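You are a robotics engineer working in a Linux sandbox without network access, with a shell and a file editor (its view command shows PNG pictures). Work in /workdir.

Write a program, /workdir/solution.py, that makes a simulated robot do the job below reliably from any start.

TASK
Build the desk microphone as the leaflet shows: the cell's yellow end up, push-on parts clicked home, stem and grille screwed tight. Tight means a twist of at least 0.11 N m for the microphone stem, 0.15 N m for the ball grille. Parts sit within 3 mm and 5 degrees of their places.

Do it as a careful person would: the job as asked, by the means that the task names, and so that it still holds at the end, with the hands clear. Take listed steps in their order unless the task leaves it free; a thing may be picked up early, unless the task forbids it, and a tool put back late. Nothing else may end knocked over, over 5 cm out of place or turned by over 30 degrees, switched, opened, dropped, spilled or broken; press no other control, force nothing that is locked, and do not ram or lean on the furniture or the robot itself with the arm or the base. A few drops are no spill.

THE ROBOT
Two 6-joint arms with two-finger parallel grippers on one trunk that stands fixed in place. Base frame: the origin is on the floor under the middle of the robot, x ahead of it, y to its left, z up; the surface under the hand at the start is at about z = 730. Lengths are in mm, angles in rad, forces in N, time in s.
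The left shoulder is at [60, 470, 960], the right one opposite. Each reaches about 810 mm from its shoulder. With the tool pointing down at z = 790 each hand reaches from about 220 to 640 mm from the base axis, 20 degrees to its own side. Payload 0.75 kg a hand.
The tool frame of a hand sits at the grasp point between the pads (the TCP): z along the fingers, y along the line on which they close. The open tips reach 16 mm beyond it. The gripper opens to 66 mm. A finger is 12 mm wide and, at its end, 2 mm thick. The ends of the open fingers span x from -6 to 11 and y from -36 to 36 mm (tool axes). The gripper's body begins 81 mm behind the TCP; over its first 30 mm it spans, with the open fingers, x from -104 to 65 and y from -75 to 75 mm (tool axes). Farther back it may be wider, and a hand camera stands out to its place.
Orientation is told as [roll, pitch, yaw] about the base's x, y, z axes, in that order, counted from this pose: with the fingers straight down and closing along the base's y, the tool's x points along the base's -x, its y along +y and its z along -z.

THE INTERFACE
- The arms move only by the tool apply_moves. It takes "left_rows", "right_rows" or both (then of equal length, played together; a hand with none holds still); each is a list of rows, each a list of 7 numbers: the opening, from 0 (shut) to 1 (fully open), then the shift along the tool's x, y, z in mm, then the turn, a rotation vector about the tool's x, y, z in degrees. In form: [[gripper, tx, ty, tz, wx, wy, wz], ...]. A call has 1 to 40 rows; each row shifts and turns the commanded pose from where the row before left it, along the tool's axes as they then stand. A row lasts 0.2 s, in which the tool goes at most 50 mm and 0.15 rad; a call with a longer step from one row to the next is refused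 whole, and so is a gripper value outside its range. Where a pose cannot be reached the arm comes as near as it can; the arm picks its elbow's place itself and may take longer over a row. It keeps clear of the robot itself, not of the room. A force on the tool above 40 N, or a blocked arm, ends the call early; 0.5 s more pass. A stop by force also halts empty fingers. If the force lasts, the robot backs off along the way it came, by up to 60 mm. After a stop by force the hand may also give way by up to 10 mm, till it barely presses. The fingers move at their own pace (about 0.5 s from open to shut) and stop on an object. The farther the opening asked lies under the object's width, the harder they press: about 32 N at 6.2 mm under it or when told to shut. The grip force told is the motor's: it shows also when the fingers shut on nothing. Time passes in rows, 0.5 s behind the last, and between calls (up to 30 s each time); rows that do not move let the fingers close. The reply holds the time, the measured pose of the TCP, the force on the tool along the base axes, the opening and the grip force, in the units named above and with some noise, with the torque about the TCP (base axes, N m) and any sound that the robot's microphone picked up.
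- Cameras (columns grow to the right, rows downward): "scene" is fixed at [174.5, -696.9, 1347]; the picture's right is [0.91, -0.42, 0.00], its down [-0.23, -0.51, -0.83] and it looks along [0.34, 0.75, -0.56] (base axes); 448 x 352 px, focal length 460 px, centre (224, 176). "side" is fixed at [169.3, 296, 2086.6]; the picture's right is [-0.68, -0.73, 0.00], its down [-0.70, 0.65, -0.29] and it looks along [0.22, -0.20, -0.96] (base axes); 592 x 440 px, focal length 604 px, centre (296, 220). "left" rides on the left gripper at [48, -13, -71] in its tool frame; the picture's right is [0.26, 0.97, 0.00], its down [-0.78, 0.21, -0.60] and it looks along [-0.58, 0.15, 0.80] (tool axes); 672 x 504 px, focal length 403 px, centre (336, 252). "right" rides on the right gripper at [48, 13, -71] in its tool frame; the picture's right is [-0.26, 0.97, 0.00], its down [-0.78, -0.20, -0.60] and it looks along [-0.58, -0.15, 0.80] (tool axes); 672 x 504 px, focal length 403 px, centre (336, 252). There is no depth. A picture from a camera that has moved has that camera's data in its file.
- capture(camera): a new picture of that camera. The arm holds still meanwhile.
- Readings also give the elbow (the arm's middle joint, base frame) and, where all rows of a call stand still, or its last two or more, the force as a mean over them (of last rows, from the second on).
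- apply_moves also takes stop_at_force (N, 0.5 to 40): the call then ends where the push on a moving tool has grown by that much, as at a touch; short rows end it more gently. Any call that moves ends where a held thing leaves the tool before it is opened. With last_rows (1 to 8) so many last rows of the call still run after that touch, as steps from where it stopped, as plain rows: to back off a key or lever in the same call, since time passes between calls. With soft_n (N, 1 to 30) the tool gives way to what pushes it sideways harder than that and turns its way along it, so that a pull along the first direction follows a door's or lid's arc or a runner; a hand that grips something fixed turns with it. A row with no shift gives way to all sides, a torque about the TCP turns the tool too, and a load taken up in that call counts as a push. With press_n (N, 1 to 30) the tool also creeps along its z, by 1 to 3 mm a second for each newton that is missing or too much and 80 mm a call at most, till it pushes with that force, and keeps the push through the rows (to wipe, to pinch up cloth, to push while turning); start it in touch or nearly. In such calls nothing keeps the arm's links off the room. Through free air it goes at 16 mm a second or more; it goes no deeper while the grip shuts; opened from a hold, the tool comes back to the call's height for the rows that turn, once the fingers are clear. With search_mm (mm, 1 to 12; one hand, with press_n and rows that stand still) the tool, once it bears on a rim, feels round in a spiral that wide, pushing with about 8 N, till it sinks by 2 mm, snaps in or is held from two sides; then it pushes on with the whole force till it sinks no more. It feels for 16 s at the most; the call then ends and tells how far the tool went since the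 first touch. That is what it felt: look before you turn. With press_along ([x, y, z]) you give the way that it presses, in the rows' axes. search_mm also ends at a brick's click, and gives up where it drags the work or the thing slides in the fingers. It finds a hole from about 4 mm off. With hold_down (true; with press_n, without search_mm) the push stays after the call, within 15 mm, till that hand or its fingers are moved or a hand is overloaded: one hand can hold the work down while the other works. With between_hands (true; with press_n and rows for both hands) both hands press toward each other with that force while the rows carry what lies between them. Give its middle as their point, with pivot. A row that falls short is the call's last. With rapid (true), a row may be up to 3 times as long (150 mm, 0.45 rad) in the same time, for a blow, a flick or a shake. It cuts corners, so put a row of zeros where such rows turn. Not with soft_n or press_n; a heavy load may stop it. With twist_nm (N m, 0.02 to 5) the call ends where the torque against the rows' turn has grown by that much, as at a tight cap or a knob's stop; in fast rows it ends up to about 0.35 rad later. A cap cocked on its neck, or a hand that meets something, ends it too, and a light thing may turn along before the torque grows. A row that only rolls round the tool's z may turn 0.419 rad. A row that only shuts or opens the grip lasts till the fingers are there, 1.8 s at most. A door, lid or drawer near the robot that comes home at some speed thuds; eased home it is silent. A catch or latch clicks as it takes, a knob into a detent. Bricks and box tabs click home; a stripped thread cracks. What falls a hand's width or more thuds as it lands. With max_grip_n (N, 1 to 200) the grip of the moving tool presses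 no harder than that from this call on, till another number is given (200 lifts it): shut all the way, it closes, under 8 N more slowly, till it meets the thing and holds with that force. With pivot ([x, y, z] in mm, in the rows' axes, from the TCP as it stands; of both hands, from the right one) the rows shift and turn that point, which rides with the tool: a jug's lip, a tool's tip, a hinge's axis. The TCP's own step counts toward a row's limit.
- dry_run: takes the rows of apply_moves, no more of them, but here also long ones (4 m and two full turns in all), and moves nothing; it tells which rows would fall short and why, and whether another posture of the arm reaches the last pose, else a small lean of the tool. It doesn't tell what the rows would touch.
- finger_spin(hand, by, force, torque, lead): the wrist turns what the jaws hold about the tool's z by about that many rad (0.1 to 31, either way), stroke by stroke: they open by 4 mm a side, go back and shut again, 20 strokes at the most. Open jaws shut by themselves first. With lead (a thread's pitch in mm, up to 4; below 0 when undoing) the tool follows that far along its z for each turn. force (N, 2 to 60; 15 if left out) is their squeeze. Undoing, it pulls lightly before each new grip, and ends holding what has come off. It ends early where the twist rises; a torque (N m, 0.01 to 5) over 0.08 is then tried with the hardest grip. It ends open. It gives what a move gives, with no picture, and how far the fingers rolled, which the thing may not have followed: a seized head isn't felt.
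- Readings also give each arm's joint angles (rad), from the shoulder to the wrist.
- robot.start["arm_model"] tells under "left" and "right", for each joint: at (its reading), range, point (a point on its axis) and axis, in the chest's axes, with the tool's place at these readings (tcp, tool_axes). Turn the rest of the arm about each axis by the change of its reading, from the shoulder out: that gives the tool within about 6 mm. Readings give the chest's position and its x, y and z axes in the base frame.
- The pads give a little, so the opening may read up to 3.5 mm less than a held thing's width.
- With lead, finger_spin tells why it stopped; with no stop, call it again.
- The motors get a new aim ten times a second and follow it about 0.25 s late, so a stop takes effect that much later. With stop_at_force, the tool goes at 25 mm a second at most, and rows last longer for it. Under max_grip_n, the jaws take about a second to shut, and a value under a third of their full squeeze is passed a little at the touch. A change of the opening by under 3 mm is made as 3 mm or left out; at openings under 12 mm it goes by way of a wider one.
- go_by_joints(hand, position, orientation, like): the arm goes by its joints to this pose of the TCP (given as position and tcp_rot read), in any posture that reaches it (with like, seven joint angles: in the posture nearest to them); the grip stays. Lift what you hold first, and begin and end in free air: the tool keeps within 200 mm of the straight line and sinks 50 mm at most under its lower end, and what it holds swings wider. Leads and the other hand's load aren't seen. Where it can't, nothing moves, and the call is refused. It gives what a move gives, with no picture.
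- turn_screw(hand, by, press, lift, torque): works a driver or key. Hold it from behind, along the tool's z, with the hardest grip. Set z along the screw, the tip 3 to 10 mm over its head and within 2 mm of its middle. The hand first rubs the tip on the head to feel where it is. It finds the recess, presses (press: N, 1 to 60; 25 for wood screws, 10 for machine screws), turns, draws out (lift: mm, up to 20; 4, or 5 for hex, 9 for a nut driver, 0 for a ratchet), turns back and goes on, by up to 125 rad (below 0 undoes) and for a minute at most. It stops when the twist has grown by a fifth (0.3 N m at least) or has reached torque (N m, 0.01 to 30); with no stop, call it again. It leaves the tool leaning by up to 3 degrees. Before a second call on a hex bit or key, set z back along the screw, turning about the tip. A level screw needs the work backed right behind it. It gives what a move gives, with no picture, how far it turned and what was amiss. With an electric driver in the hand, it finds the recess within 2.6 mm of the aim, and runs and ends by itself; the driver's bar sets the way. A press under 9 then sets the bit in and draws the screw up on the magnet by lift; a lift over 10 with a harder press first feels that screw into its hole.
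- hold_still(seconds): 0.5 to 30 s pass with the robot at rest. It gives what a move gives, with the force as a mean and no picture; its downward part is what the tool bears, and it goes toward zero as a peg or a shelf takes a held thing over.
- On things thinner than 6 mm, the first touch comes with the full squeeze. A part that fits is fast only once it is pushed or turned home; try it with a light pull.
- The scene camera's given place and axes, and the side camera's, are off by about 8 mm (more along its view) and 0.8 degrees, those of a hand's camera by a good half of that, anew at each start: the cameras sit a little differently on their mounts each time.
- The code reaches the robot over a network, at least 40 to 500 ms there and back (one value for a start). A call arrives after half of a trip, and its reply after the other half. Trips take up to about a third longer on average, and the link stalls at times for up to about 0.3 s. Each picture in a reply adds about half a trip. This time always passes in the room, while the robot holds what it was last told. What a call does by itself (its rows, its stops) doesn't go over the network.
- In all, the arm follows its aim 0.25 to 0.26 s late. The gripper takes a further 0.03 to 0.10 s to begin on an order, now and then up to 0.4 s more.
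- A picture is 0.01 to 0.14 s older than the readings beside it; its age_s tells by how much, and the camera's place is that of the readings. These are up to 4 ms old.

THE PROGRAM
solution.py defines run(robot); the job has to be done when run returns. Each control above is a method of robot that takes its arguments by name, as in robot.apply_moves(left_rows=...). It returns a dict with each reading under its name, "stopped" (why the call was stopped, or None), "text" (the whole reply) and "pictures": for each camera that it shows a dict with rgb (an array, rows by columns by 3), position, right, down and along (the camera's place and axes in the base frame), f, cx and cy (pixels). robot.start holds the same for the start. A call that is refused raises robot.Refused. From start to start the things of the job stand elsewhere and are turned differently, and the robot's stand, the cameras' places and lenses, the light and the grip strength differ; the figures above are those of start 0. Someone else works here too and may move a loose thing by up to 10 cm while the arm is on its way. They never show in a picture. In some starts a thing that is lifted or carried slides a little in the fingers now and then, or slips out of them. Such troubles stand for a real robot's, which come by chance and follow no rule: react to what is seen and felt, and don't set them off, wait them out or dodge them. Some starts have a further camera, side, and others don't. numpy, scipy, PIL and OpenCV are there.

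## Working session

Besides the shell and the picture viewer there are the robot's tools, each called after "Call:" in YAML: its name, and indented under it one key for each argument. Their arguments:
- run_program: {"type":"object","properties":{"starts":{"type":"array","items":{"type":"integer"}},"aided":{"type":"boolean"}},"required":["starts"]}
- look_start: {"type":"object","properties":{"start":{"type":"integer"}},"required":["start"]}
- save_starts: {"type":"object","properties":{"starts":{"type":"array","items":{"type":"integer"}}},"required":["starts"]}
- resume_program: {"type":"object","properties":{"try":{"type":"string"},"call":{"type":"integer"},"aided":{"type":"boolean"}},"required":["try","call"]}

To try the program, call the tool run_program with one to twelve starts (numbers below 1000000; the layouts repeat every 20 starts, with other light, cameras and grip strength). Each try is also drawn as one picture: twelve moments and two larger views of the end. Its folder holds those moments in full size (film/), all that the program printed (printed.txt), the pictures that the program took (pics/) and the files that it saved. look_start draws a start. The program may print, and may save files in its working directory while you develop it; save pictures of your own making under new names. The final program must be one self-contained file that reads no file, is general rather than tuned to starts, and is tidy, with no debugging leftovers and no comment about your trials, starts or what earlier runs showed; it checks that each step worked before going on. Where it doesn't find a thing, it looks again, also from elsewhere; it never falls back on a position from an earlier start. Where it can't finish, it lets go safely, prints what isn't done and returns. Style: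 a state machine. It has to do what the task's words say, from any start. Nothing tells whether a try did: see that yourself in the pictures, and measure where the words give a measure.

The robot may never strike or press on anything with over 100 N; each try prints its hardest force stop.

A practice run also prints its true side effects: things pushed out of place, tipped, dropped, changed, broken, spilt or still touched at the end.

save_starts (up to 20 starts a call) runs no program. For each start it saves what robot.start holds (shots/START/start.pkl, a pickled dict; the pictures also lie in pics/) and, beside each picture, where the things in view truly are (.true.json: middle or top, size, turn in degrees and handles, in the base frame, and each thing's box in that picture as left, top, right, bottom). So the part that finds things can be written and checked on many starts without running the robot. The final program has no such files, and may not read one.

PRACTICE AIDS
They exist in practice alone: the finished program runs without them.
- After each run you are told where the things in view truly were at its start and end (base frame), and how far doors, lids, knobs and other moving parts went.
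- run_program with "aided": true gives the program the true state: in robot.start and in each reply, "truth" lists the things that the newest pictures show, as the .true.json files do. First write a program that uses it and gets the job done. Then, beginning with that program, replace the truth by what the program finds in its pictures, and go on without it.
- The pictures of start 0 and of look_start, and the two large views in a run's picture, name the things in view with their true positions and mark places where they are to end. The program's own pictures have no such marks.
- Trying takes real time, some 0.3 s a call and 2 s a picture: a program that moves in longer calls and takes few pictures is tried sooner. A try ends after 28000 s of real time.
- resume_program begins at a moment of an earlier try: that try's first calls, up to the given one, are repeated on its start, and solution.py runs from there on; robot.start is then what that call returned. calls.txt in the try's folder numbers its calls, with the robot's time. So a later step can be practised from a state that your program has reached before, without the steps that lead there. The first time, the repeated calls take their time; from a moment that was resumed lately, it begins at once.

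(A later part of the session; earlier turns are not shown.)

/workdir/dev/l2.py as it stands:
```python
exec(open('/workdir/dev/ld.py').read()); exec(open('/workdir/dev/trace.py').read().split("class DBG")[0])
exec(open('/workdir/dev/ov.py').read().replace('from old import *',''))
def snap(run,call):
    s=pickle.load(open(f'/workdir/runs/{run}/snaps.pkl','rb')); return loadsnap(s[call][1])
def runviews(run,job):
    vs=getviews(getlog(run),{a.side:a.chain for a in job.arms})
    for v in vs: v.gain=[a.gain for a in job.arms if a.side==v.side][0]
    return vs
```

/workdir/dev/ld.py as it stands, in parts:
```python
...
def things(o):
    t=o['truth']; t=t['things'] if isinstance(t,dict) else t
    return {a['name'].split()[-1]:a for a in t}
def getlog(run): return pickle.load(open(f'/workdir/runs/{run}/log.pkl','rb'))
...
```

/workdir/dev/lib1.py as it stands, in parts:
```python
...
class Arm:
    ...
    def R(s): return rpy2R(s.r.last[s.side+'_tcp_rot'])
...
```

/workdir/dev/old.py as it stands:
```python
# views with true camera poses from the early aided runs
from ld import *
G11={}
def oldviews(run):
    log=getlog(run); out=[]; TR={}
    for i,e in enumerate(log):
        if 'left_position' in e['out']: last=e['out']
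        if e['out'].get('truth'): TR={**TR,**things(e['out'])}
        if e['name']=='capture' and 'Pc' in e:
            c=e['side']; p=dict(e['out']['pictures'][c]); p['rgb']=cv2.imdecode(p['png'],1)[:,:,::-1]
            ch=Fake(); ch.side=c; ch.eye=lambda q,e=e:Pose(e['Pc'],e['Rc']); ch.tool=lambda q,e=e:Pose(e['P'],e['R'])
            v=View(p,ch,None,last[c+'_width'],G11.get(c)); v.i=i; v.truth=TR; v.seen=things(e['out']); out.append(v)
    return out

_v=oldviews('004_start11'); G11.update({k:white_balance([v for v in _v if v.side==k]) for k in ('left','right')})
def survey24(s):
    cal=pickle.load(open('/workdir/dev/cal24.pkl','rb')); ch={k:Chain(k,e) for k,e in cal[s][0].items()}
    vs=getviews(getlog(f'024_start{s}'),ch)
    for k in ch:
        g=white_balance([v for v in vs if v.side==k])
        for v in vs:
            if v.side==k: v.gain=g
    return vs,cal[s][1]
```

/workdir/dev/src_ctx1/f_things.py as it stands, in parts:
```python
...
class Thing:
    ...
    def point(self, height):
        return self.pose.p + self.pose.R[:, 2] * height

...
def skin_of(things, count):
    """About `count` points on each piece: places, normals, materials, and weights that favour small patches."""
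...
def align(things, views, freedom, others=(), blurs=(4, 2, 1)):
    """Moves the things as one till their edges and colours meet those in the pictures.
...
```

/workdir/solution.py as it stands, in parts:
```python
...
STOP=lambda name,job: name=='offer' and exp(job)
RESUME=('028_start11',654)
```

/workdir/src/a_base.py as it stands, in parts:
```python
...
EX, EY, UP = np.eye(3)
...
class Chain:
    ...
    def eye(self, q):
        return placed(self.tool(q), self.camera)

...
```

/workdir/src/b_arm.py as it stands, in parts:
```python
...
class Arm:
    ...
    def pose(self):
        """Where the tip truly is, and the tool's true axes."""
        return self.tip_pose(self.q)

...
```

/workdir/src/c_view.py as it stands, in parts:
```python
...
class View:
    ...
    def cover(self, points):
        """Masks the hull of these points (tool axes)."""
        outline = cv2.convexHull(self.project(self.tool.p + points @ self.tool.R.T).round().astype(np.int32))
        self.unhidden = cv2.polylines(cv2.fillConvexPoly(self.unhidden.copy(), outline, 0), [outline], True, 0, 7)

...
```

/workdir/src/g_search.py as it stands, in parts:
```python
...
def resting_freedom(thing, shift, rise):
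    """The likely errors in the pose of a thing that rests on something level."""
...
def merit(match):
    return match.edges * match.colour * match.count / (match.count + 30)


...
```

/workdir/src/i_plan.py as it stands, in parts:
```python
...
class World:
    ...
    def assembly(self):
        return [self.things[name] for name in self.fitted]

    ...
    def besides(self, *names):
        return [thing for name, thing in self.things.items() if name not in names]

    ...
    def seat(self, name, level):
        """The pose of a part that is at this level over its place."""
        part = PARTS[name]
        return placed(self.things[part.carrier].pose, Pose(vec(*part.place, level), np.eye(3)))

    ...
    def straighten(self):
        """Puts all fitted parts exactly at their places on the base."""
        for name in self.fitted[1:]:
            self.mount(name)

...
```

View /workdir/start0/pics/000_side.png

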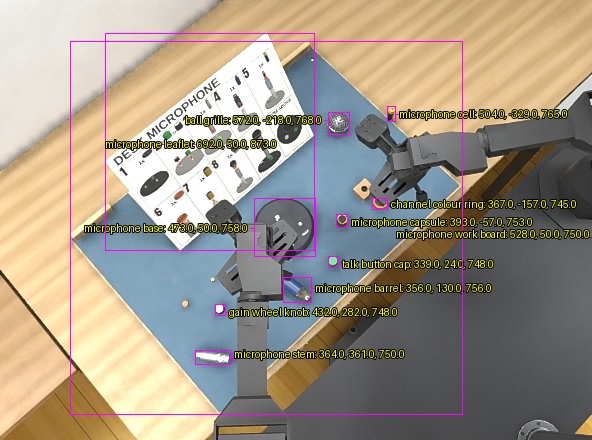

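```bash
cd /workdir && cat dev/ld.py dev/ov.py && cat runs/033_start11/dbg.txt | cut -c1-230 | grep -v "push\|lower" | head -90
```

```text
import sys,glob,pickle,os,time
for f in sorted(glob.glob('/workdir/src/*.py')): exec(compile(open(f).read(),f,'exec'))
np.set_printoptions(suppress=True,linewidth=220,precision=2)
def things(o):
    t=o['truth']; t=t['things'] if isinstance(t,dict) else t
    return {a['name'].split()[-1]:a for a in t}
def getlog(run): return pickle.load(open(f'/workdir/runs/{run}/log.pkl','rb'))
class Fake: pass
def armat(o,side):
    l=Fake(); l.readings=o; return Arm(l,side)
def tile(ims,cols,out='/workdir/v/a.png'):
    h=max(i.shape[0] for i in ims); w=max(i.shape[1] for i in ims)
    ims=[cv2.copyMakeBorder(i,0,h-i.shape[0],0,w-i.shape[1],0) for i in ims]
    while len(ims)%cols: ims.append(ims[0]*0)
    cv2.imwrite(out,np.vstack([np.hstack(ims[r:r+cols]) for r in range(0,len(ims),cols)]))
def getviews(log,chains=None):
    out=[]; TR={}
    for i,e in enumerate(log):
        if 'left_position' in e['out']: last=e['out']
        if e['out'].get('truth'): TR={**TR,**things(e['out'])}
        if e['name']=='capture':
            for c,p in e['out']['pictures'].items():
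                p=dict(p); p['rgb']=cv2.imdecode(p['png'],1)[:,:,::-1]
                A=armat(last,c); A.link.call=lambda *a,**k:{'pictures':{c:p}}
                if chains: A.chain=chains[c]
                v=A.look(); v.i=i; v.truth=TR; v.seen=things(e['out']) if e['out'].get('truth') else {}; out.append(v)
    return out
def static_truth(s):
    import json
    T={}
    for f in glob.glob(f'/workdir/shots/{s%20}/pics/*.true.json'):
        for t in json.load(open(f))['things']: T[t['name'].split()[-1]]=t
    return T
from old import *
def tpose(t,name):
    c=np.array(t['centre'],float); h=dict(capsule=26.6,cell=50).get(name,SHAPES[name].height)
    if name=='base': return Pose(at_height(c,740),rot_z(np.radians(t['yaw']+90)))
    if t['tilt']>60: R=rot_z(np.radians(t['yaw']))@rot_y(np.pi/2)
    else: R=np.eye(3)
    return Pose(c-R[:,2]*h/2,R)
def overlay(v,things,others=(),size=220,out=440,rot=True,centre=None):
    c=v.project(things[0].middle if centre is None else centre); k=out/size
    M=np.array([[k,0,out/2-k*c[0]],[0,k,out/2-k*c[1]]])
    im=cv2.warpAffine(v.rgb[:,:,::-1],M,(out,out),flags=cv2.INTER_CUBIC); im=(255*(im/255.)**0.7).astype(np.uint8)
    for p in v.project(edges_in_sight(things,v,others)[0]):
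        q=M@np.r_[p,1]; cv2.circle(im,tuple((q*16).round().astype(int).tolist()),14,(0,0,255),-1,cv2.LINE_AA,4)
    return np.ascontiguousarray(im[::-1,::-1]) if rot else im
def label(im,t): cv2.putText(im,t,(3,14),0,0.5,(0,255,255)); return im
 654 == carry capsule t=836
 654   dest seat [305.1  33.  919.8] cost 0.1 slant 15 
 654 == offer capsule t=836
 658   align(hand) x1 capsule [ 3.8 -0.1 11.2] ax [-0.251 -0.005 -0.968] moved [ 0.2  0.  -0.2] e0.65 c0.87 n396 m0.53 true [ 1.8  2.8 11.9] 
 658   align(hand) x1 capsule [ 3.8 -0.1 11.2] ax [-0.251 -0.005 -0.968] moved [ 0.1  0.  -0.2] e0.65 c0.87 n398 m0.53 true [ 1.8  2.8 11.9] 
 658   align x7 base [283.3  32.8 751.4] ax [0. 0. 1.] moved [-0.   1.   0.4] e0.45 c0.75 n593 m0.32 true [282.  35. 758.] tilt 0 yaw -85.0 
 658   align x3 barrel [305.4  33.5 866.9] ax [-0.001 -0.003  1.   ] moved [ 0.1  0.1 -0. ] e0.46 c0.72 n545 m0.31 true [304.  37. 868.] tilt 1 yaw 53.0 
 677   RESULT 0 15 in (-0.5 0.0 3.0) (0.1 -0.0 -0.5) (-2.9 0.4 -5.7) (-2.9 0.4 -5.7) | (-2.9 0.4 -5.7)
 683   align(hand) x1 capsule [ 3.2 -0.2 11.6] ax [-0.22   0.006 -0.976] moved [-0.5 -0.   0.4] e0.51 c0.83 n410 m0.39 true [ 2.2  3.2 11.7] 
 683   align(hand) x1 capsule [ 3.7 -0.1 10.8] ax [-0.176  0.007 -0.984] moved [-0.   0.1 -0.4] e0.63 c0.83 n420 m0.49 true [ 2.2  3.2 11.7] 
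 683   align x7 base [281.9  33.1 751. ] ax [0. 0. 1.] moved [-1.4  0.3 -0.5] e0.44 c0.72 n537 m0.30 true [282.  35. 758.] tilt 0 yaw -85.0 
 683   align x3 barrel [303.9  32.1 866.5] ax [-0.001 -0.002  1.   ] moved [0.  0.1 0. ] e0.45 c0.70 n506 m0.30 true [303.  36. 868.] tilt 2 yaw 53.0 
 701   RESULT 0.15 10 in (0.4 0.1 2.6) (0.1 -0.3 -2.8) | (1.4 -0.7 -4.4) (1.1 -1.0 -4.9) (1.1 -1.0 -4.9)
 707   align(hand) x1 capsule [ 3.7 -0.1 10.9] ax [-0.172  0.009 -0.985] moved [-0.  -0.   0.1] e0.63 c0.86 n422 m0.51 true [ 2.8  3.3 11.8] 
 707   align(hand) x1 capsule [ 3.7 -0.1 10.9] ax [-0.171  0.009 -0.985] moved [-0.   0.   0.1] e0.63 c0.87 n420 m0.51 true [ 2.8  3.3 11.8] 
 707   align x7 base [282.7  31.6 750.9] ax [0. 0. 1.] moved [ 0.7 -1.6 -0. ] e0.41 c0.73 n646 m0.28 true [282.  35. 758.] tilt 0 yaw -85.0 
 707   align x3 barrel [304.8  32.5 866.1] ax [ 0.004 -0.003  1.   ] moved [ 0.2  0.2 -0.3] e0.45 c0.66 n556 m0.28 true [303.  36. 868.] tilt 1 yaw 53.0 
 724   RESULT -0.15 10 in (0.7 0.2 3.6) (-0.2 -0.5 -3.8) | (-0.9 -0.8 -4.3) (-1.4 -0.8 -4.6) (-1.4 -0.8 -4.6)
 730   align(hand) x1 capsule [ 3.7 -0.1 10.9] ax [-0.17   0.009 -0.985] moved [ 0. -0.  0.] e0.63 c0.84 n420 m0.49 true [ 1.9  3.1 11.8] 
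 730   align(hand) x1 capsule [ 3.7 -0.1 10.9] ax [-0.17   0.009 -0.985] moved [ 0. -0.  0.] e0.63 c0.84 n420 m0.49 true [ 1.9  3.1 11.8] 
 730   align x7 base [282.6  32.6 750.5] ax [0. 0. 1.] moved [-0.   1.1 -0.5] e0.44 c0.71 n628 m0.30 true [282.  35. 758.] tilt 0 yaw -85.0 
 730   align x3 barrel [304.8  32.9 866. ] ax [-0.005 -0.002  1.   ] moved [0.2 0.  0.1] e0.48 c0.68 n558 m0.31 true [303.  36. 868.] tilt 2 yaw 53.0 
 743   RESULT 0 10 in (-0.0 -0.0 3.9) (-0.3 0.1 -2.9) | (0.1 0.1 -4.3)
 749   align(hand) x1 capsule [ 3.7 -0.1 10.9] ax [-0.17   0.008 -0.985] moved [ 0.  0. -0.] e0.64 c0.85 n420 m0.50 true [ 2.5  3.5 11.6] 
 749   align(hand) x1 capsule [ 3.7 -0.1 10.9] ax [-0.169  0.008 -0.986] moved [-0.  0.  0.] e0.63 c0.85 n422 m0.50 true [ 2.5  3.5 11.6] 
 749   align x7 base [282.4  31.5 751.2] ax [0. 0. 1.] moved [-0.2 -1.2  0.7] e0.41 c0.74 n644 m0.29 true [282.  35. 758.] tilt 0 yaw -85.0 
 749   align x3 barrel [304.4  32.1 866.7] ax [ 0.001 -0.004  1.   ] moved [-0.   0.1 -0. ] e0.46 c0.68 n558 m0.30 true [303.  36. 868.] tilt 2 yaw 53.0 
 768   RESULT 0.15 10 in (0.8 -0.3 2.8) (0.0 0.1 -2.3) | (2.9 -0.7 -5.2) (3.3 -0.5 -5.5) (3.3 -0.5 -5.5)
 774   align(hand) x1 capsule [ 3.7 -0.1 10.8] ax [-0.165  0.007 -0.986] moved [ 0.   0.  -0.1] e0.63 c0.84 n422 m0.49 true [ 1.8  2.9 11.8] 
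 774   align(hand) x1 capsule [ 3.8 -0.1 10.7] ax [-0.164  0.007 -0.986] moved [ 0.  -0.  -0.2] e0.63 c0.84 n422 m0.49 true [ 1.8  2.9 11.8] 
 774   align x7 base [283.9  32.3 750.2] ax [0. 0. 1.] moved [ 1.5  0.9 -0.9] e0.43 c0.73 n632 m0.30 true [282.  35. 758.] tilt 0 yaw -85.0 
 774   align x3 barrel [305.8  33.8 865.8] ax [ 0.    -0.005  1.   ] moved [-0.1  0.1  0.1] e0.45 c0.68 n553 m0.29 true [304.  36. 868.] tilt 1 yaw 53.0 
 793   RESULT -0.15 10 in (1.1 0.0 2.3) (2.2 -0.1 -2.4) | (2.5 -0.1 -2.1) (1.9 -0.1 -1.0) (-0.7 -0.2 -4.2)
 799   align(hand) x1 capsule [ 2.7 -0.3 11.7] ax [-0.115 -0.004 -0.993] moved [-1.  -0.2  0.9] e0.44 c0.78 n414 m0.32 true [ 2.3  2.4 10.9] 
 799   align(hand) x1 capsule [ 3.6 -0.1 10.2] ax [-0.049 -0.003 -0.999] moved [-0.1 -0.  -0.5] e0.67 c0.75 n414 m0.46 true [ 2.3  2.4 10.9] 
 799   align x7 base [283.   32.7 751.1] ax [0. 0. 1.] moved [-1.   0.4  0.9] e0.44 c0.72 n642 m0.30 true [282.  35. 758.] tilt 0 yaw -85.0 
 799   align x3 barrel [305.   33.8 866.7] ax [-0.003 -0.     1.   ] moved [ 0.1 -0.   0.1] e0.46 c0.68 n558 m0.30 true [304.  37. 868.] tilt 0 yaw 53.0 
 814   RESULT 0 3 in (0.1 -0.1 0.6) (-0.0 -0.2 0.6) (-0.8 -0.2 0.2) (-0.2 0.0 -2.5) | (-0.4 -0.2 -5.2)
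 820   align(hand) x1 capsule [ 3.6 -0.1 10.3] ax [-0.011  0.005 -1.   ] moved [-0.1  0.   0.1] e0.63 c0.75 n420 m0.44 true [ 1.6  2.9 11.3] 
 820   align(hand) x1 capsule [ 3.5 -0.1 10.3] ax [-0.009  0.004 -1.   ] moved [-0.1  0.   0.1] e0.63 c0.75 n422 m0.44 true [ 1.6  2.9 11.3] 
 820   align x7 base [282.3  31.1 751.8] ax [0. 0. 1.] moved [-0.7 -1.6  0.7] e0.38 c0.84 n640 m0.30 true [282.  35. 758.] tilt 0 yaw -85.0 
 820   align x3 barrel [304.3  32.2 867.4] ax [-0.001 -0.008  1.   ] moved [0.  0.3 0.1] e0.43 c0.68 n457 m0.27 true [303.  36. 868.] tilt 2 yaw 53.0 
 820 == recover capsule t=1016
 823 == carry capsule t=1020
 823   dest stand [ 376. -108.  754.] cost 3.4 slant 1 
 823 == set_down capsule t=1020
 825   align(hand) x1 capsule [ 3.6 -0.1 10.3] ax [-0.009  0.003 -1.   ] moved [ 0. -0. -0.] e0.63 c0.83 n209 m0.46 true [ 3.   2.9 10.6] 
 825   align(hand) x1 capsule [ 3.6 -0.1 10.4] ax [-0.009  0.004 -1.   ] moved [-0. -0.  0.] e0.62 c0.83 n211 m0.46 true [ 3.   2.9 10.6] 
 839 == choose capsule t=1038
 839 == fetch capsule t=1038
 839   plan capsule right cost 0.2 lean 15 open 40 q [ 0.76  0.66  1.63  0.36  0.76 -1.31] 
 844   search capsule [ 376.5 -106.3  753.3] ax [0. 0. 1.] e0.59 c0.82 n311 m0.44 true [ 375. -104.  753.] tilt 0 yaw -80.0 
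 854   shut r capsule at [ 376.8 -107.2  753.2] F[-1.8 -1.7  1. ] w22.8 grip 33.0 
 855   align(hand) x1 capsule [ 2.6 -0.  10.5] ax [-0.253 -0.001 -0.967] moved [ 0.6 -0.  -0.4] e0.65 c0.88 n200 m0.50 true [ 0.1  0.6 10.9] 
 855   align(hand) x1 capsule [ 2.7 -0.  10.4] ax [-0.251 -0.001 -0.968] moved [ 0.7 -0.  -0.5] e0.65 c0.87 n202 m0.49 true [ 0.1  0.6 10.9] 
 856 == carry capsule t=1059
 856   dest seat [304.2  31.8 919.6] cost 0.0 slant 15 
 856 == offer capsule t=1059
 860   align(hand) x1 capsule [ 2.7 -0.1 10.4] ax [-0.254  0.004 -0.967] moved [ 0.1 -0.1 -0.1] e0.66 c0.88 n400 m0.54 true [ 1.5  2.9 11.4] 
 860   align(hand) x1 capsule [ 2.7 -0.1 10.4] ax [-0.254  0.004 -0.967] moved [ 0.1 -0.1 -0.1] e0.67 c0.88 n398 m0.54 true [ 1.5  2.9 11.4] 
 860   align x7 base [282.8  32.4 750.4] ax [0. 0. 1.] moved [ 0.5  1.3 -1.4] e0.43 c0.72 n564 m0.30 true [282.  35. 758.] tilt 0 yaw -85.0 
 860   align x3 barrel [304.7  32.4 866. ] ax [ 0.001 -0.005  1.   ] moved [-0.1  0.1  0. ] e0.46 c0.69 n523 m0.30 true [303.  36. 868.] tilt 1 yaw 53.0 
 870   RESULT 0 15 in (0.0 -0.0 3.6) (0.3 0.1 -4.4) | (0.3 0.1 -4.4)
 876   align(hand) x1 capsule [ 2.8 -0.1 10.4] ax [-0.254  0.005 -0.967] moved [ 0.  0. -0.] e0.67 c0.92 n398 m0.58 true [ 1.5  2.9 11. ] 
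 876   align(hand) x1 capsule [ 2.8 -0.1 10.4] ax [-0.254  0.005 -0.967] moved [ 0.  0. -0.] e0.67 c0.92 n398 m0.58 true [ 1.5  2.9 11. ] 
 876   align x7 base [282.1  33.1 750.7] ax [0. 0. 1.] moved [-0.6  0.7  0.3] e0.42 c0.72 n549 m0.29 true [282.  35. 758.] tilt 0 yaw -85.0 
 876   align x3 barrel [304.   31.2 866.2] ax [ 0.001 -0.004  1.   ] moved [-0.   0.1  0. ] e0.44 c0.69 n519 m0.28 true [303.  35. 868.] tilt 3 yaw 53.0 
 898   RESULT 0.15 15 in (0.6 -0.4 2.9) (0.2 0.4 -2.8) | (1.5 -0.3 -4.8) (1.4 -0.4 -5.0) (1.4 -0.4 -5.0)
 904   align(hand) x1 capsule [ 2.8 -0.1 10.5] ax [-0.211  0.007 -0.977] moved [0. 0. 0.] e0.63 c0.82 n402 m0.48 true [ 1.2  2.5 11.6] 
 904   align(hand) x1 capsule [ 2.8 -0.1 10.3] ax [-0.207  0.007 -0.978] moved [ 0.   0.  -0.1] e0.63 c0.81 n408 m0.48 true [ 1.2  2.5 11.6] 
 904   align x7 base [282.3  33.2 750.9] ax [0. 0. 1.] moved [0.2 0.1 0.2] e0.43 c0.69 n567 m0.28 true [282.  35. 758.] tilt 0 yaw -85.0 
 904   align x3 barrel [304.3  32.1 866.3] ax [-0.    -0.008  1.   ] moved [ 0.   0.2 -0.1] e0.45 c0.67 n524 m0.29 true [303.  36. 868.] tilt 2 yaw 53.0 
 918   RESULT -0.15 12 in (0.5 -0.1 2.8) (0.2 0.4 0.4) (3.1 -0.0 -4.8) (3.1 -0.0 -4.8) | (2.5 -1.1 -5.7) (2.0 -1.8 -5.5) (2.0 -1.8 -5.5)
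 924   align(hand) x1 capsule [ 1.4 -0.2 10.7] ax [-0.169 -0.003 -0.986] moved [-1.4 -0.1  0.3] e0.42 c0.82 n410 m0.32 true [1.  2.9 9.8] 
 924   align(hand) x1 capsule [ 2.2 -0.1  9.5] ax [-0.103 -0.001 -0.995] moved [-0.5 -0.  -1. ] e0.64 c0.80 n412 m0.48 true [1.  2.9 9.8] 
 924   align x7 base [280.6  33.3 750.9] ax [0. 0. 1.] moved [-1.8  0.1 -0. ] e0.39 c0.70 n618 m0.26 true [282.  35. 758.] tilt 0 yaw -85.0 
 924   align x3 barrel [302.7  31.4 867. ] ax [-0.01   0.002  1.   ] moved [ 0.2 -0.2  0.6] e0.43 c0.66 n555 m0.27 true [302.  36. 868.] tilt 3 yaw 53.0 
 935   RESULT 0 6 in (0.1 -0.1 1.9) (-0.2 -0.5 -2.5) | (0.4 -0.1 -4.7)
 941   align(hand) x1 capsule [ 2.3 -0.1  9.4] ax [-0.103 -0.002 -0.995] moved [ 0.  0. -0.] e0.66 c0.80 n412 m0.49 true [ 0.5  2.7 10.1] 
 941   align(hand) x1 capsule [ 2.3 -0.1  9.5] ax [-0.103 -0.002 -0.995] moved [ 0. -0. -0.] e0.66 c0.81 n414 m0.50 true [ 0.5  2.7 10.1] 
 941   align x7 base [280.2  30.4 751.3] ax [0. 0. 1.] moved [-0.4 -3.   0.4] e0.36 c0.76 n709 m0.26 true [282.  35. 758.] tilt 0 yaw -85.0 
 941   align x3 barrel [302.4  30.5 867.2] ax [-0.006 -0.008  1.   ] moved [0.2 0.2 0.4] e0.42 c0.63 n570 m0.25 true [302.  35. 868.] tilt 4 yaw 53.0 
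 959   RESULT 0.15 6 in (1.1 -0.5 -0.9) (0.4 0.1 -3.2) | (1.5 -0.1 -4.8) (1.8 -0.8 -5.3) (1.8 -0.8 -5.3)
 965   align(hand) x1 capsule [ 2.3 -0.1  9.4] ax [-0.093 -0.002 -0.996] moved [-0.  0. -0.] e0.66 c0.88 n408 m0.54 true [ 1.3  2.6 10.5] 
 965   align(hand) x1 capsule [ 2.3 -0.1  9.5] ax [-0.093 -0.001 -0.996] moved [-0. -0.  0.] e0.65 c0.88 n410 m0.54 true [ 1.3  2.6 10.5] 
 965   align x7 base [281.2  30.2 751.6] ax [0. 0. 1.] moved [ 1.  -0.1  0.3] e0.38 c0.78 n731 m0.29 true [282.  35. 758.] tilt 0 yaw -85.0 
 965   align x3 barrel [303.3  30.9 866.8] ax [-0.004 -0.004  1.   ] moved [ 0.1  0.2 -0.3] e0.43 c0.65 n589 m0.27 true [303.  35. 868.] tilt 3 yaw 53.0 
 977   RESULT -0.15 5 in (1.2 0.2 1.1) (0.5 0.1 -3.6) | (1.8 -0.5 -4.9) (0.3 -1.0 -4.5) (0.3 -1.0 -4.5)
 983   align(hand) x1 capsule [ 2.3 -0.1  9.4] ax [-0.092 -0.002 -0.996] moved [ 0. -0. -0.] e0.67 c0.82 n408 m0.51 true [ 1.2  2.2 10.5] 
 983   align(hand) x1 capsule [ 2.3 -0.1  9.5] ax [-0.092 -0.002 -0.996] moved [ 0. -0.  0.] e0.66 c0.82 n408 m0.51 true [ 1.2  2.2 10.5] 
```

```bash
cd /workdir && grep END runs/028_start11/dbg.txt; cat > dev/t.py <<'EOF'
exec(open('/workdir/dev/l2.py').read())
job=snap('028_start11',654); W=job.world
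vs=runviews('033_start11',job)
log=getlog('033_start11')
pairs=[(a,b) for a,b in zip(vs,vs[1:]) if b.i-a.i<=3 and a.side==b.side and 15<a.width<30]
held=job.arm.held
def fit(views,sh,tl):
    W.straighten(); names=W.fitted; k=names.index('barrel')
    loose=W.besides(*names)
    lower,upper=W.assembly[:k],W.assembly[k:]
    m0=align(lower,views,resting_freedom(W.things['base'],3,2),loose+upper)
    W.straighten(); lower,upper=W.assembly[:k],W.assembly[k:]
    lever=upper[0].middle-upper[0].point(2)
    fr=np.vstack([np.eye(3,6)*sh,*(tl*np.r_[np.cross(a,lever),a] for a in (EX,EY))])
    m=align(upper,views,fr,loose+lower,(6,3,1.5,1))
    return m0,m
for a,b in pairs[::2]+pairs[-3:]:
    for v in (a,b): v.cover(skin_of([held],200)[0])
    t=b.truth; out=''
    for sh,tl in ((1.0,0.05),(0.5,0.05)):
        m0,m=fit([a,b],sh,tl); B=W.things['barrel']; ax=B.pose.R[:,2]
        out+=f" | base {W.things['base'].middle} m{merit(m0):.2f} foot {B.pose.p-W.seat('barrel',60).p} tilt {np.degrees(ax[:2])} m{merit(m):.2f}"
    d=np.array(t['cell']['centre'])-t['stem']['centre']
    print(b.i,'true',t['barrel']['tilt'],np.degrees(d[:2]/67),out)
EOF
python dev/t.py
```

```text
1398 END base true [286.  25. 758.] tilt 0 yaw -94.0
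1398 END cap true [260.  -2. 773.] tilt 0 yaw 60.0
1398 END knob true [264.  54. 774.] tilt 0 yaw -60.0
1398 END stem true [308.  23. 800.] tilt 0 yaw 1.0
1398 END barrel true [307.  23. 868.] tilt 1 yaw 52.0
1398 END cell true [307.  23. 893.] tilt 1 yaw 144.0
1398 END ring true [307.  22. 889.] tilt 1 yaw -87.0
1398 END capsule true [306.  23. 918.] tilt 1 yaw -67.0
1398 END grille true [306.  23. 922.] tilt 1 yaw -114.0
4 true 1 [-0.9 -0.9]  | base [284.5  32.7 751. ] m0.36 foot [-0.6 -0.2  0.1] tilt [-0.3 -0.4] m0.31 | base [284.4  32.7 751.2] m0.33 foot [-0.3 -0.   0. ] tilt [-0.4 -0.5] m0.31
53 true 1 [-0.9 -1.7]  | base [284.   32.  752.3] m0.34 foot [-0.3  0.  -1.4] tilt [-0.6 -1.1] m0.28 | base [284.   32.  752.4] m0.34 foot [-0.2 -0.  -0.6] tilt [-0.9 -1.4] m0.27
95 true 2 [-1.7 -1.7]  | base [283.9  32.1 752.6] m0.31 foot [-0.1  0.2 -1.5] tilt [-1.  -1.7] m0.30 | base [283.9  32.1 752.7] m0.31 foot [-0.1  0.  -0.5] tilt [-1.2 -1.9] m0.29
145 true 0 [-0.9 -0.9]  | base [283.7  32.3 752.5] m0.34 foot [-0.   0.1 -1. ] tilt [-0.5 -0.4] m0.30 | base [283.7  32.2 752.5] m0.35 foot [ 0.   0.1 -0.8] tilt [-0.6 -0.4] m0.29
204 true 1 [-0.9 -1.7]  | base [283.7  33.6 751.6] m0.36 foot [-0.6 -0.2  0.1] tilt [-0.4 -1.7] m0.29 | base [283.5  34.5 751.4] m0.37 foot [-0.2 -0.5  0.1] tilt [-0.5 -2. ] m0.28
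222 true 3 [-1.7 -2.6]  | base [284.1  32.7 751.3] m0.32 foot [-0.6  0.9 -0.4] tilt [-1.2 -1.7] m0.29 | base [284.   32.6 751.7] m0.35 foot [-0.2  0.3 -0.3] tilt [-1.6 -1.6] m0.28
270 true 3 [-2.6 -2.6]  | base [284.   32.8 751.7] m0.32 foot [0.  0.1 0.4] tilt [-2.8 -2.3] m0.29 | base [283.9  32.6 751.9] m0.36 foot [0.1 0.1 0. ] tilt [-2.8 -2.2] m0.29
311 true 3 [-2.6 -2.6]  | base [283.8  32.2 752.4] m0.36 foot [ 0.3 -0.  -0.7] tilt [-2.  -2.5] m0.25 | base [283.8  32.1 752.6] m0.36 foot [ 0.2 -0.  -0.5] tilt [-2.  -2.5] m0.25
351 true 5 [-3.4 -3.4]  | base [283.7  32.2 752.4] m0.35 foot [-0.   0.1 -0.1] tilt [-3.1 -3.3] m0.25 | base [283.7  32.2 752.4] m0.36 foot [ 0.   0.1 -0. ] tilt [-3.2 -3.3] m0.25
390 true 5 [-3.4 -3.4]  | base [283.6  32.5 751.9] m0.33 foot [-1.  -0.8  0.3] tilt [-2.7 -2.8] m0.29 | base [283.8  32.7 751.5] m0.33 foot [-0.3 -0.   0.2] tilt [-3.1 -3.3] m0.28
435 true 5 [-3.4 -3.4]  | base [283.7  32.2 752.3] m0.34 foot [ 0.3  0.4 -0.6] tilt [-3.2 -3.1] m0.27 | base [283.6  32.2 752.5] m0.35 foot [ 0.3  0.3 -0.5] tilt [-3.2 -3.1] m0.27
475 true 6 [-4.3 -5.1]  | base [283.7  32.  752.3] m0.34 foot [-0.7 -0.4 -0.5] tilt [-3.2 -4.2] m0.23 | base [283.7  32.  752.3] m0.34 foot [-0.2  0.1 -0. ] tilt [-3.6 -4.6] m0.22
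518 true 6 [-4.3 -5.1]  | base [283.6  31.9 752.5] m0.35 foot [-0.7 -0.3 -0.7] tilt [-3.  -4.3] m0.27 | base [283.6  31.9 752.5] m0.34 foot [-0.2  0.2 -0.1] tilt [-3.6 -4.8] m0.27
560 true 3 [-1.7 -2.6]  | base [283.5  32.2 751.8] m0.30 foot [-0.1  0.2 -0.1] tilt [-1.6 -2.4] m0.30 | base [283.6  32.4 751.4] m0.31 foot [-0.1  0.1  0.2] tilt [-1.7 -2.4] m0.30
604 true 5 [-3.4 -4.3]  | base [283.9  32.1 751.4] m0.48 foot [-0.3 -0.   0.9] tilt [-2.9 -4.5] m0.25 | base [283.9  32.1 751.4] m0.48 foot [-0.2  0.   0.6] tilt [-3.  -4.4] m0.25
648 true 5 [-3.4 -4.3]  | base [283.6  32.1 752. ] m0.33 foot [-0.8 -0.6 -0.2] tilt [-2.3 -3.4] m0.29 | base [283.6  32.1 752. ] m0.33 foot [-0.2 -0.1  0.1] tilt [-2.7 -3.8] m0.29
707 true 5 [-3.4 -5.1]  | base [283.7  32.5 751.7] m0.32 foot [-1.3 -0.6  0.1] tilt [-1.7 -4. ] m0.28 | base [283.4  32.7 751.7] m0.35 foot [-0.4  0.   0.4] tilt [-2.1 -4.3] m0.27
727 true 6 [-3.4 -6. ]  | base [283.5  32.7 751.2] m0.28 foot [-0.6  0.3  0.2] tilt [-2.6 -5.2] m0.26 | base [283.5  32.7 751.2] m0.28 foot [0.  0.6 0.1] tilt [-2.7 -5.1] m0.25
767 true 1 [-1.7 -1.7]  | base [283.6  31.9 752. ] m0.37 foot [-0.7 -0.4 -0.7] tilt [-0.7 -1. ] m0.26 | base [283.6  31.9 752. ] m0.37 foot [-0.1 -0.1 -0.5] tilt [-1.  -1.2] m0.26
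826 true 1 [-0.9  0. ]  | base [283.6  32.2 751.7] m0.36 foot [ 0.  -0.3 -0.9] tilt [-0.1 -0.1] m0.29 | base [283.7  32.2 751.6] m0.36 foot [-0.  -0.2 -0.7] tilt [-0.2 -0.2] m0.29
872 true 2 [-0.9 -1.7]  | base [283.5  32.1 751.8] m0.34 foot [-0.2 -0.4 -0.4] tilt [-0.6 -1.1] m0.32 | base [283.5  32.  751.9] m0.34 foot [-0.3  0.3 -0.2] tilt [-0.5 -1.1] m0.33
935 true 0 [-0.9  0. ]  | base [283.5  32.  751.9] m0.00 foot [-1.9 -0.7 -0.5] tilt [1.2 0.8] m0.32 | base [283.5  32.  751.9] m0.00 foot [-0.8 -0.  -0.3] tilt [0.4 0.2] m0.30
956 true 3 [-1.7 -2.6]  | base [283.6  32.3 751.3] m0.31 foot [-0.1  0.1 -0.4] tilt [-1.4 -2.4] m0.29 | base [283.6  32.2 751.3] m0.31 foot [-0.1  0.1 -0.3] tilt [-1.4 -2.4] m0.29
996 true 6 [-3.4 -4.3]  | base [283.8  32.5 750.8] m0.29 foot [-0.1  0.4  0.7] tilt [-3.3 -4.4] m0.26 | base [283.8  32.4 750.7] m0.25 foot [-0.   0.2  0.6] tilt [-3.4 -4.3] m0.26
1038 true 6 [-3.4 -4.3]  | base [283.3  32.2 751.9] m0.32 foot [-1.1 -1.   0.2] tilt [-2.8 -4. ] m0.25 | base [283.2  32.  752.1] m0.32 foot [ 0.   0.2 -0. ] tilt [-3.4 -4.6] m0.24
1078 true 6 [-3.4 -5.1]  | base [283.4  31.8 751.9] m0.35 foot [-1.5 -1.1  0.3] tilt [-2.8 -4.6] m0.24 | base [283.3  31.8 752. ] m0.35 foot [-0.   0.2  0.6] tilt [-4.1 -5.8] m0.23
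1126 true 6 [-3.4 -5.1]  | base [283.3  31.8 751.8] m0.30 foot [-1.2 -0.8  0.1] tilt [-2.7 -4.2] m0.28 | base [283.5  32.  751.3] m0.30 foot [-0.   0.4  0.3] tilt [-3.5 -5. ] m0.25
1167 true 4 [-1.7 -3.4]  | base [283.1  31.3 752.5] m0.36 foot [-0.1  0.1  0.3] tilt [-2.1 -3.7] m0.27 | base [283.1  31.3 752.6] m0.35 foot [-0.   0.2  0.2] tilt [-2.2 -3.7] m0.27
1210 true 6 [-4.3 -4.3]  | base [283.4  31.8 751.2] m0.48 foot [-1.8  1.1  0.5] tilt [-3.  -6.3] m0.26 | base [283.4  31.8 751.2] m0.47 foot [0.2 0.2 0.1] tilt [-5.4 -5. ] m0.24
1167 true 4 [-1.7 -3.4]  | base [283.1  31.3 752.5] m0.36 foot [-0.2  0.1  0.3] tilt [-2.1 -3.7] m0.27 | base [283.1  31.3 752.6] m0.36 foot [-0.1  0.1  0.2] tilt [-2.2 -3.7] m0.27
1189 true 6 [-3.4 -4.3]  | base [283.2  31.7 752.2] m0.32 foot [0.  0.2 0.1] tilt [-3.3 -4.9] m0.22 | base [283.2  31.7 752.2] m0.32 foot [0.1 0.3 0.1] tilt [-3.3 -5. ] m0.22
1210 true 6 [-4.3 -4.3]  | base [283.4  31.8 751.3] m0.47 foot [-1.8  1.1  0.5] tilt [-3.  -6.3] m0.26 | base [283.4  31.8 751.2] m0.47 foot [-0.2  0.5  0.6] tilt [-4.7 -5.9] m0.26
```

```bash
cd /workdir && grep -h "align(hand)" runs/028*/dbg.txt | awk '{n=$4; for(i=1;i<=NF;i++) if($i ~ /^e[0-9]/) print n,$i,$(i+1)}' | sort | awk '{a[$1]=a[$1]" "$2"/"$3} END{for(k in a) print k":"a[k]}' | sed 's/e0//g; s/c0//g' | cut -c1-700; grep -h "==\|TROUBLE" runs/028_start11/dbg.txt | cut -c1-110 | awk '{printf "%s; ", $0} END{print ""}' | sed 's/  */ /g' | cut -c1-5000
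```

```text
capsule: .61/.93 .62/.62 .62/.92 .63/.64 .63/.64 .64/.62 .64/.71 .64/.93 .64/.95 .64/.95 .65/.60 .65/.60 .65/.61 .65/.62 .65/.63 .65/.63 .65/.70 .65/.70 .65/.71 .65/.95 .66/.60 .66/.63 .66/.95 .67/.94
barrel: .34/.76 .34/.90 .35/.93 .36/.91 .37/.81 .37/.88 .38/.76 .40/.93 .42/.90 .43/.77 .44/.89 .45/.87 .48/.78 .50/.73 .56/.85 .56/.88 .59/.52 .59/.52 .60/.75 .60/.77
cap: .57/.97 .58/.98 .58/.98 .59/.98 .62/.97 .63/.98 .65/.99 .66/.99 .69/.99 .69/.99 .71/.96 .71/.96 .71/.99 .71/.99 .72/.99 .72/.99 .72/.99 .73/.99
cell: .68/.87 .68/.87 .69/.86 .70/.85 .77/.88 .77/.89 .83/.80 .83/.80
grille: .17/.86 .31/.73 .31/.75 .34/.76 .34/.97 .35/.73 .35/.82 .35/.88 .36/.75 .36/.96 .37/.99 .42/.84 .43/.93 .44/.98 .47/.96 .48/.96 .48/.98 .49/.89 .50/.97 .51/.94 .52/.94 .55/.94 .55/.95 .56/.92 .56/.94 .57/.92 .57/.95 .58/.91 .58/.94 .58/.95 .58/.96 .60/.93
ring: .69/.94 .69/.94 .69/.97 .69/.98 .70/.95 .70/.95 .71/.97 .72/.96
knob: .51/.95 .52/.27 .55/.93 .56/.99 .56/.99 .58/.92 .58/.92 .59/.97 .59/.98 .59/.98 .60/.23 .60/.98 .70/.96 .70/.96 .71/.91 .71/.91
stem: .37/.88 .45/.75 .46/.63 .46/.64 .46/.76 .47/.76 .47/.76 .48/.79 .48/.79 .48/.94 .49/.94 .50/.66 .50/.66 .51/.90 .51/.93 .54/.89 .61/.92 .61/.92
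 0 == calibrate t=0; 60 == identify t=98; 60 == choose t=98; 60 == fetch knob t=98; 77 == carry knob t=148; 77 == set_down knob t=148; 94 == choose knob t=168; 94 == drag t=168; 123 == choose t=205; 123 == fetch cap t=205; 140 == carry cap t=224; 140 == offer cap t=224; 166 == carry cap t=252; 166 == offer cap t=252; 189 == check cap t=275; 194 == choose cap t=281; 194 == fetch knob t=281; 211 !! TROUBLE the knob does not sit in the hand as it should @ watch_held < fetch; 211 == recover knob t=301; 215 == carry knob t=306; 215 == set_down knob t=306; 233 == choose knob t=326; 233 == fetch knob t=326; 254 == carry knob t=350; 254 == offer knob t=350; 284 == check knob t=380; 289 == choose knob t=387; 289 == fetch stem t=387; 306 == carry stem t=410; 306 == set_down stem t=410; 322 == choose stem t=430; 322 == fetch stem t=430; 338 == carry stem t=452; 338 == offer stem t=452; 356 == carry stem t=471; 356 == offer stem t=471; 378 == screw stem t=493; 425 == check stem t=563; 430 == choose stem t=571; 430 == fetch barrel t=571; 435 == choose barrel t=579; 435 == fetch barrel t=579; 452 == carry barrel t=599; 452 == set_down barrel t=599; 468 == choose barrel t=620; 468 == fetch barrel t=620; 485 == carry barrel t=644; 485 == offer barrel t=644; 513 == check barrel t=674; 518 == choose barrel t=679; 518 == fetch cell t=679; 536 == carry cell t=704; 536 == offer cell t=704; 565 == check cell t=734; 570 == choose cell t=739; 570 == fetch ring t=739; 591 == carry ring t=766; 591 == offer ring t=766; 630 == check ring t=807; 635 == choose ring t=812; 635 == fetch capsule t=812; 654 == carry capsule t=836; 654 == offer capsule t=836; 676 == carry capsule t=862; 676 == offer capsule t=862; 697 == carry capsule t=884; 697 == offer capsule t=884; 720 == carry capsule t=908; 720 == offer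 capsule t=908; 740 == carry capsule t=928; 740 == offer capsule t=928; 760 == carry capsule t=950; 760 == offer capsule t=950; 783 == carry capsule t=974; 783 == offer capsule t=974; 803 == carry capsule t=995; 803 == offer capsule t=995; 835 == check capsule t=1028; 840 == press capsule t=1033; 867 == check capsule t=1062; 872 == choose capsule t=1067; 872 == fetch grille t=1067; 892 == carry grille t=1091; 892 == offer grille t=1091; 923 == carry grille t=1128; 923 == offer grille t=1128; 954 == carry grille t=1167; 954 == offer grille t=1167; 976 == carry grille t=1199; 976 == offer grille t=1199; 1006 == carry grille t=1238; 1006 == offer grille t=1238; 1040 == carry grille t=1280; 1040 == offer grille t=1280; 1068 == carry grille t=1316; 1068 == offer grille t=1316; 1103 == carry grille t=1352; 1103 == offer grille t=1352; 1123 == carry grille t=1372; 1123 == offer grille t=1372; 1157 == carry grille t=1406; 1157 == offer grille t=1406; 1167 !! TROUBLE the right hand met something on its way down @ come_down < offer; 1167 == recover grille t=1418; 1171 == carry grille t=1422; 1171 == set_down grille t=1422; 1185 == choose grille t=1442; 1185 == fetch grille t=1442; 1204 !! TROUBLE the right hand has not got hold of the grille @ shut_on < take < fetch; 1204 == recover grille t=1467; 1209 == survey grille t=1472; 1233 == identify grille t=1514; 1233 == choose grille t=1514; 1233 == fetch grille t=1514; 1253 == carry grille t=1548; 1253 == offer grille t=1548; 1293 == screw grille t=1591; 1389 == check grille t=1723; 1395 == choose grille t=1738; 1395 == finish grille t=1738; 
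```

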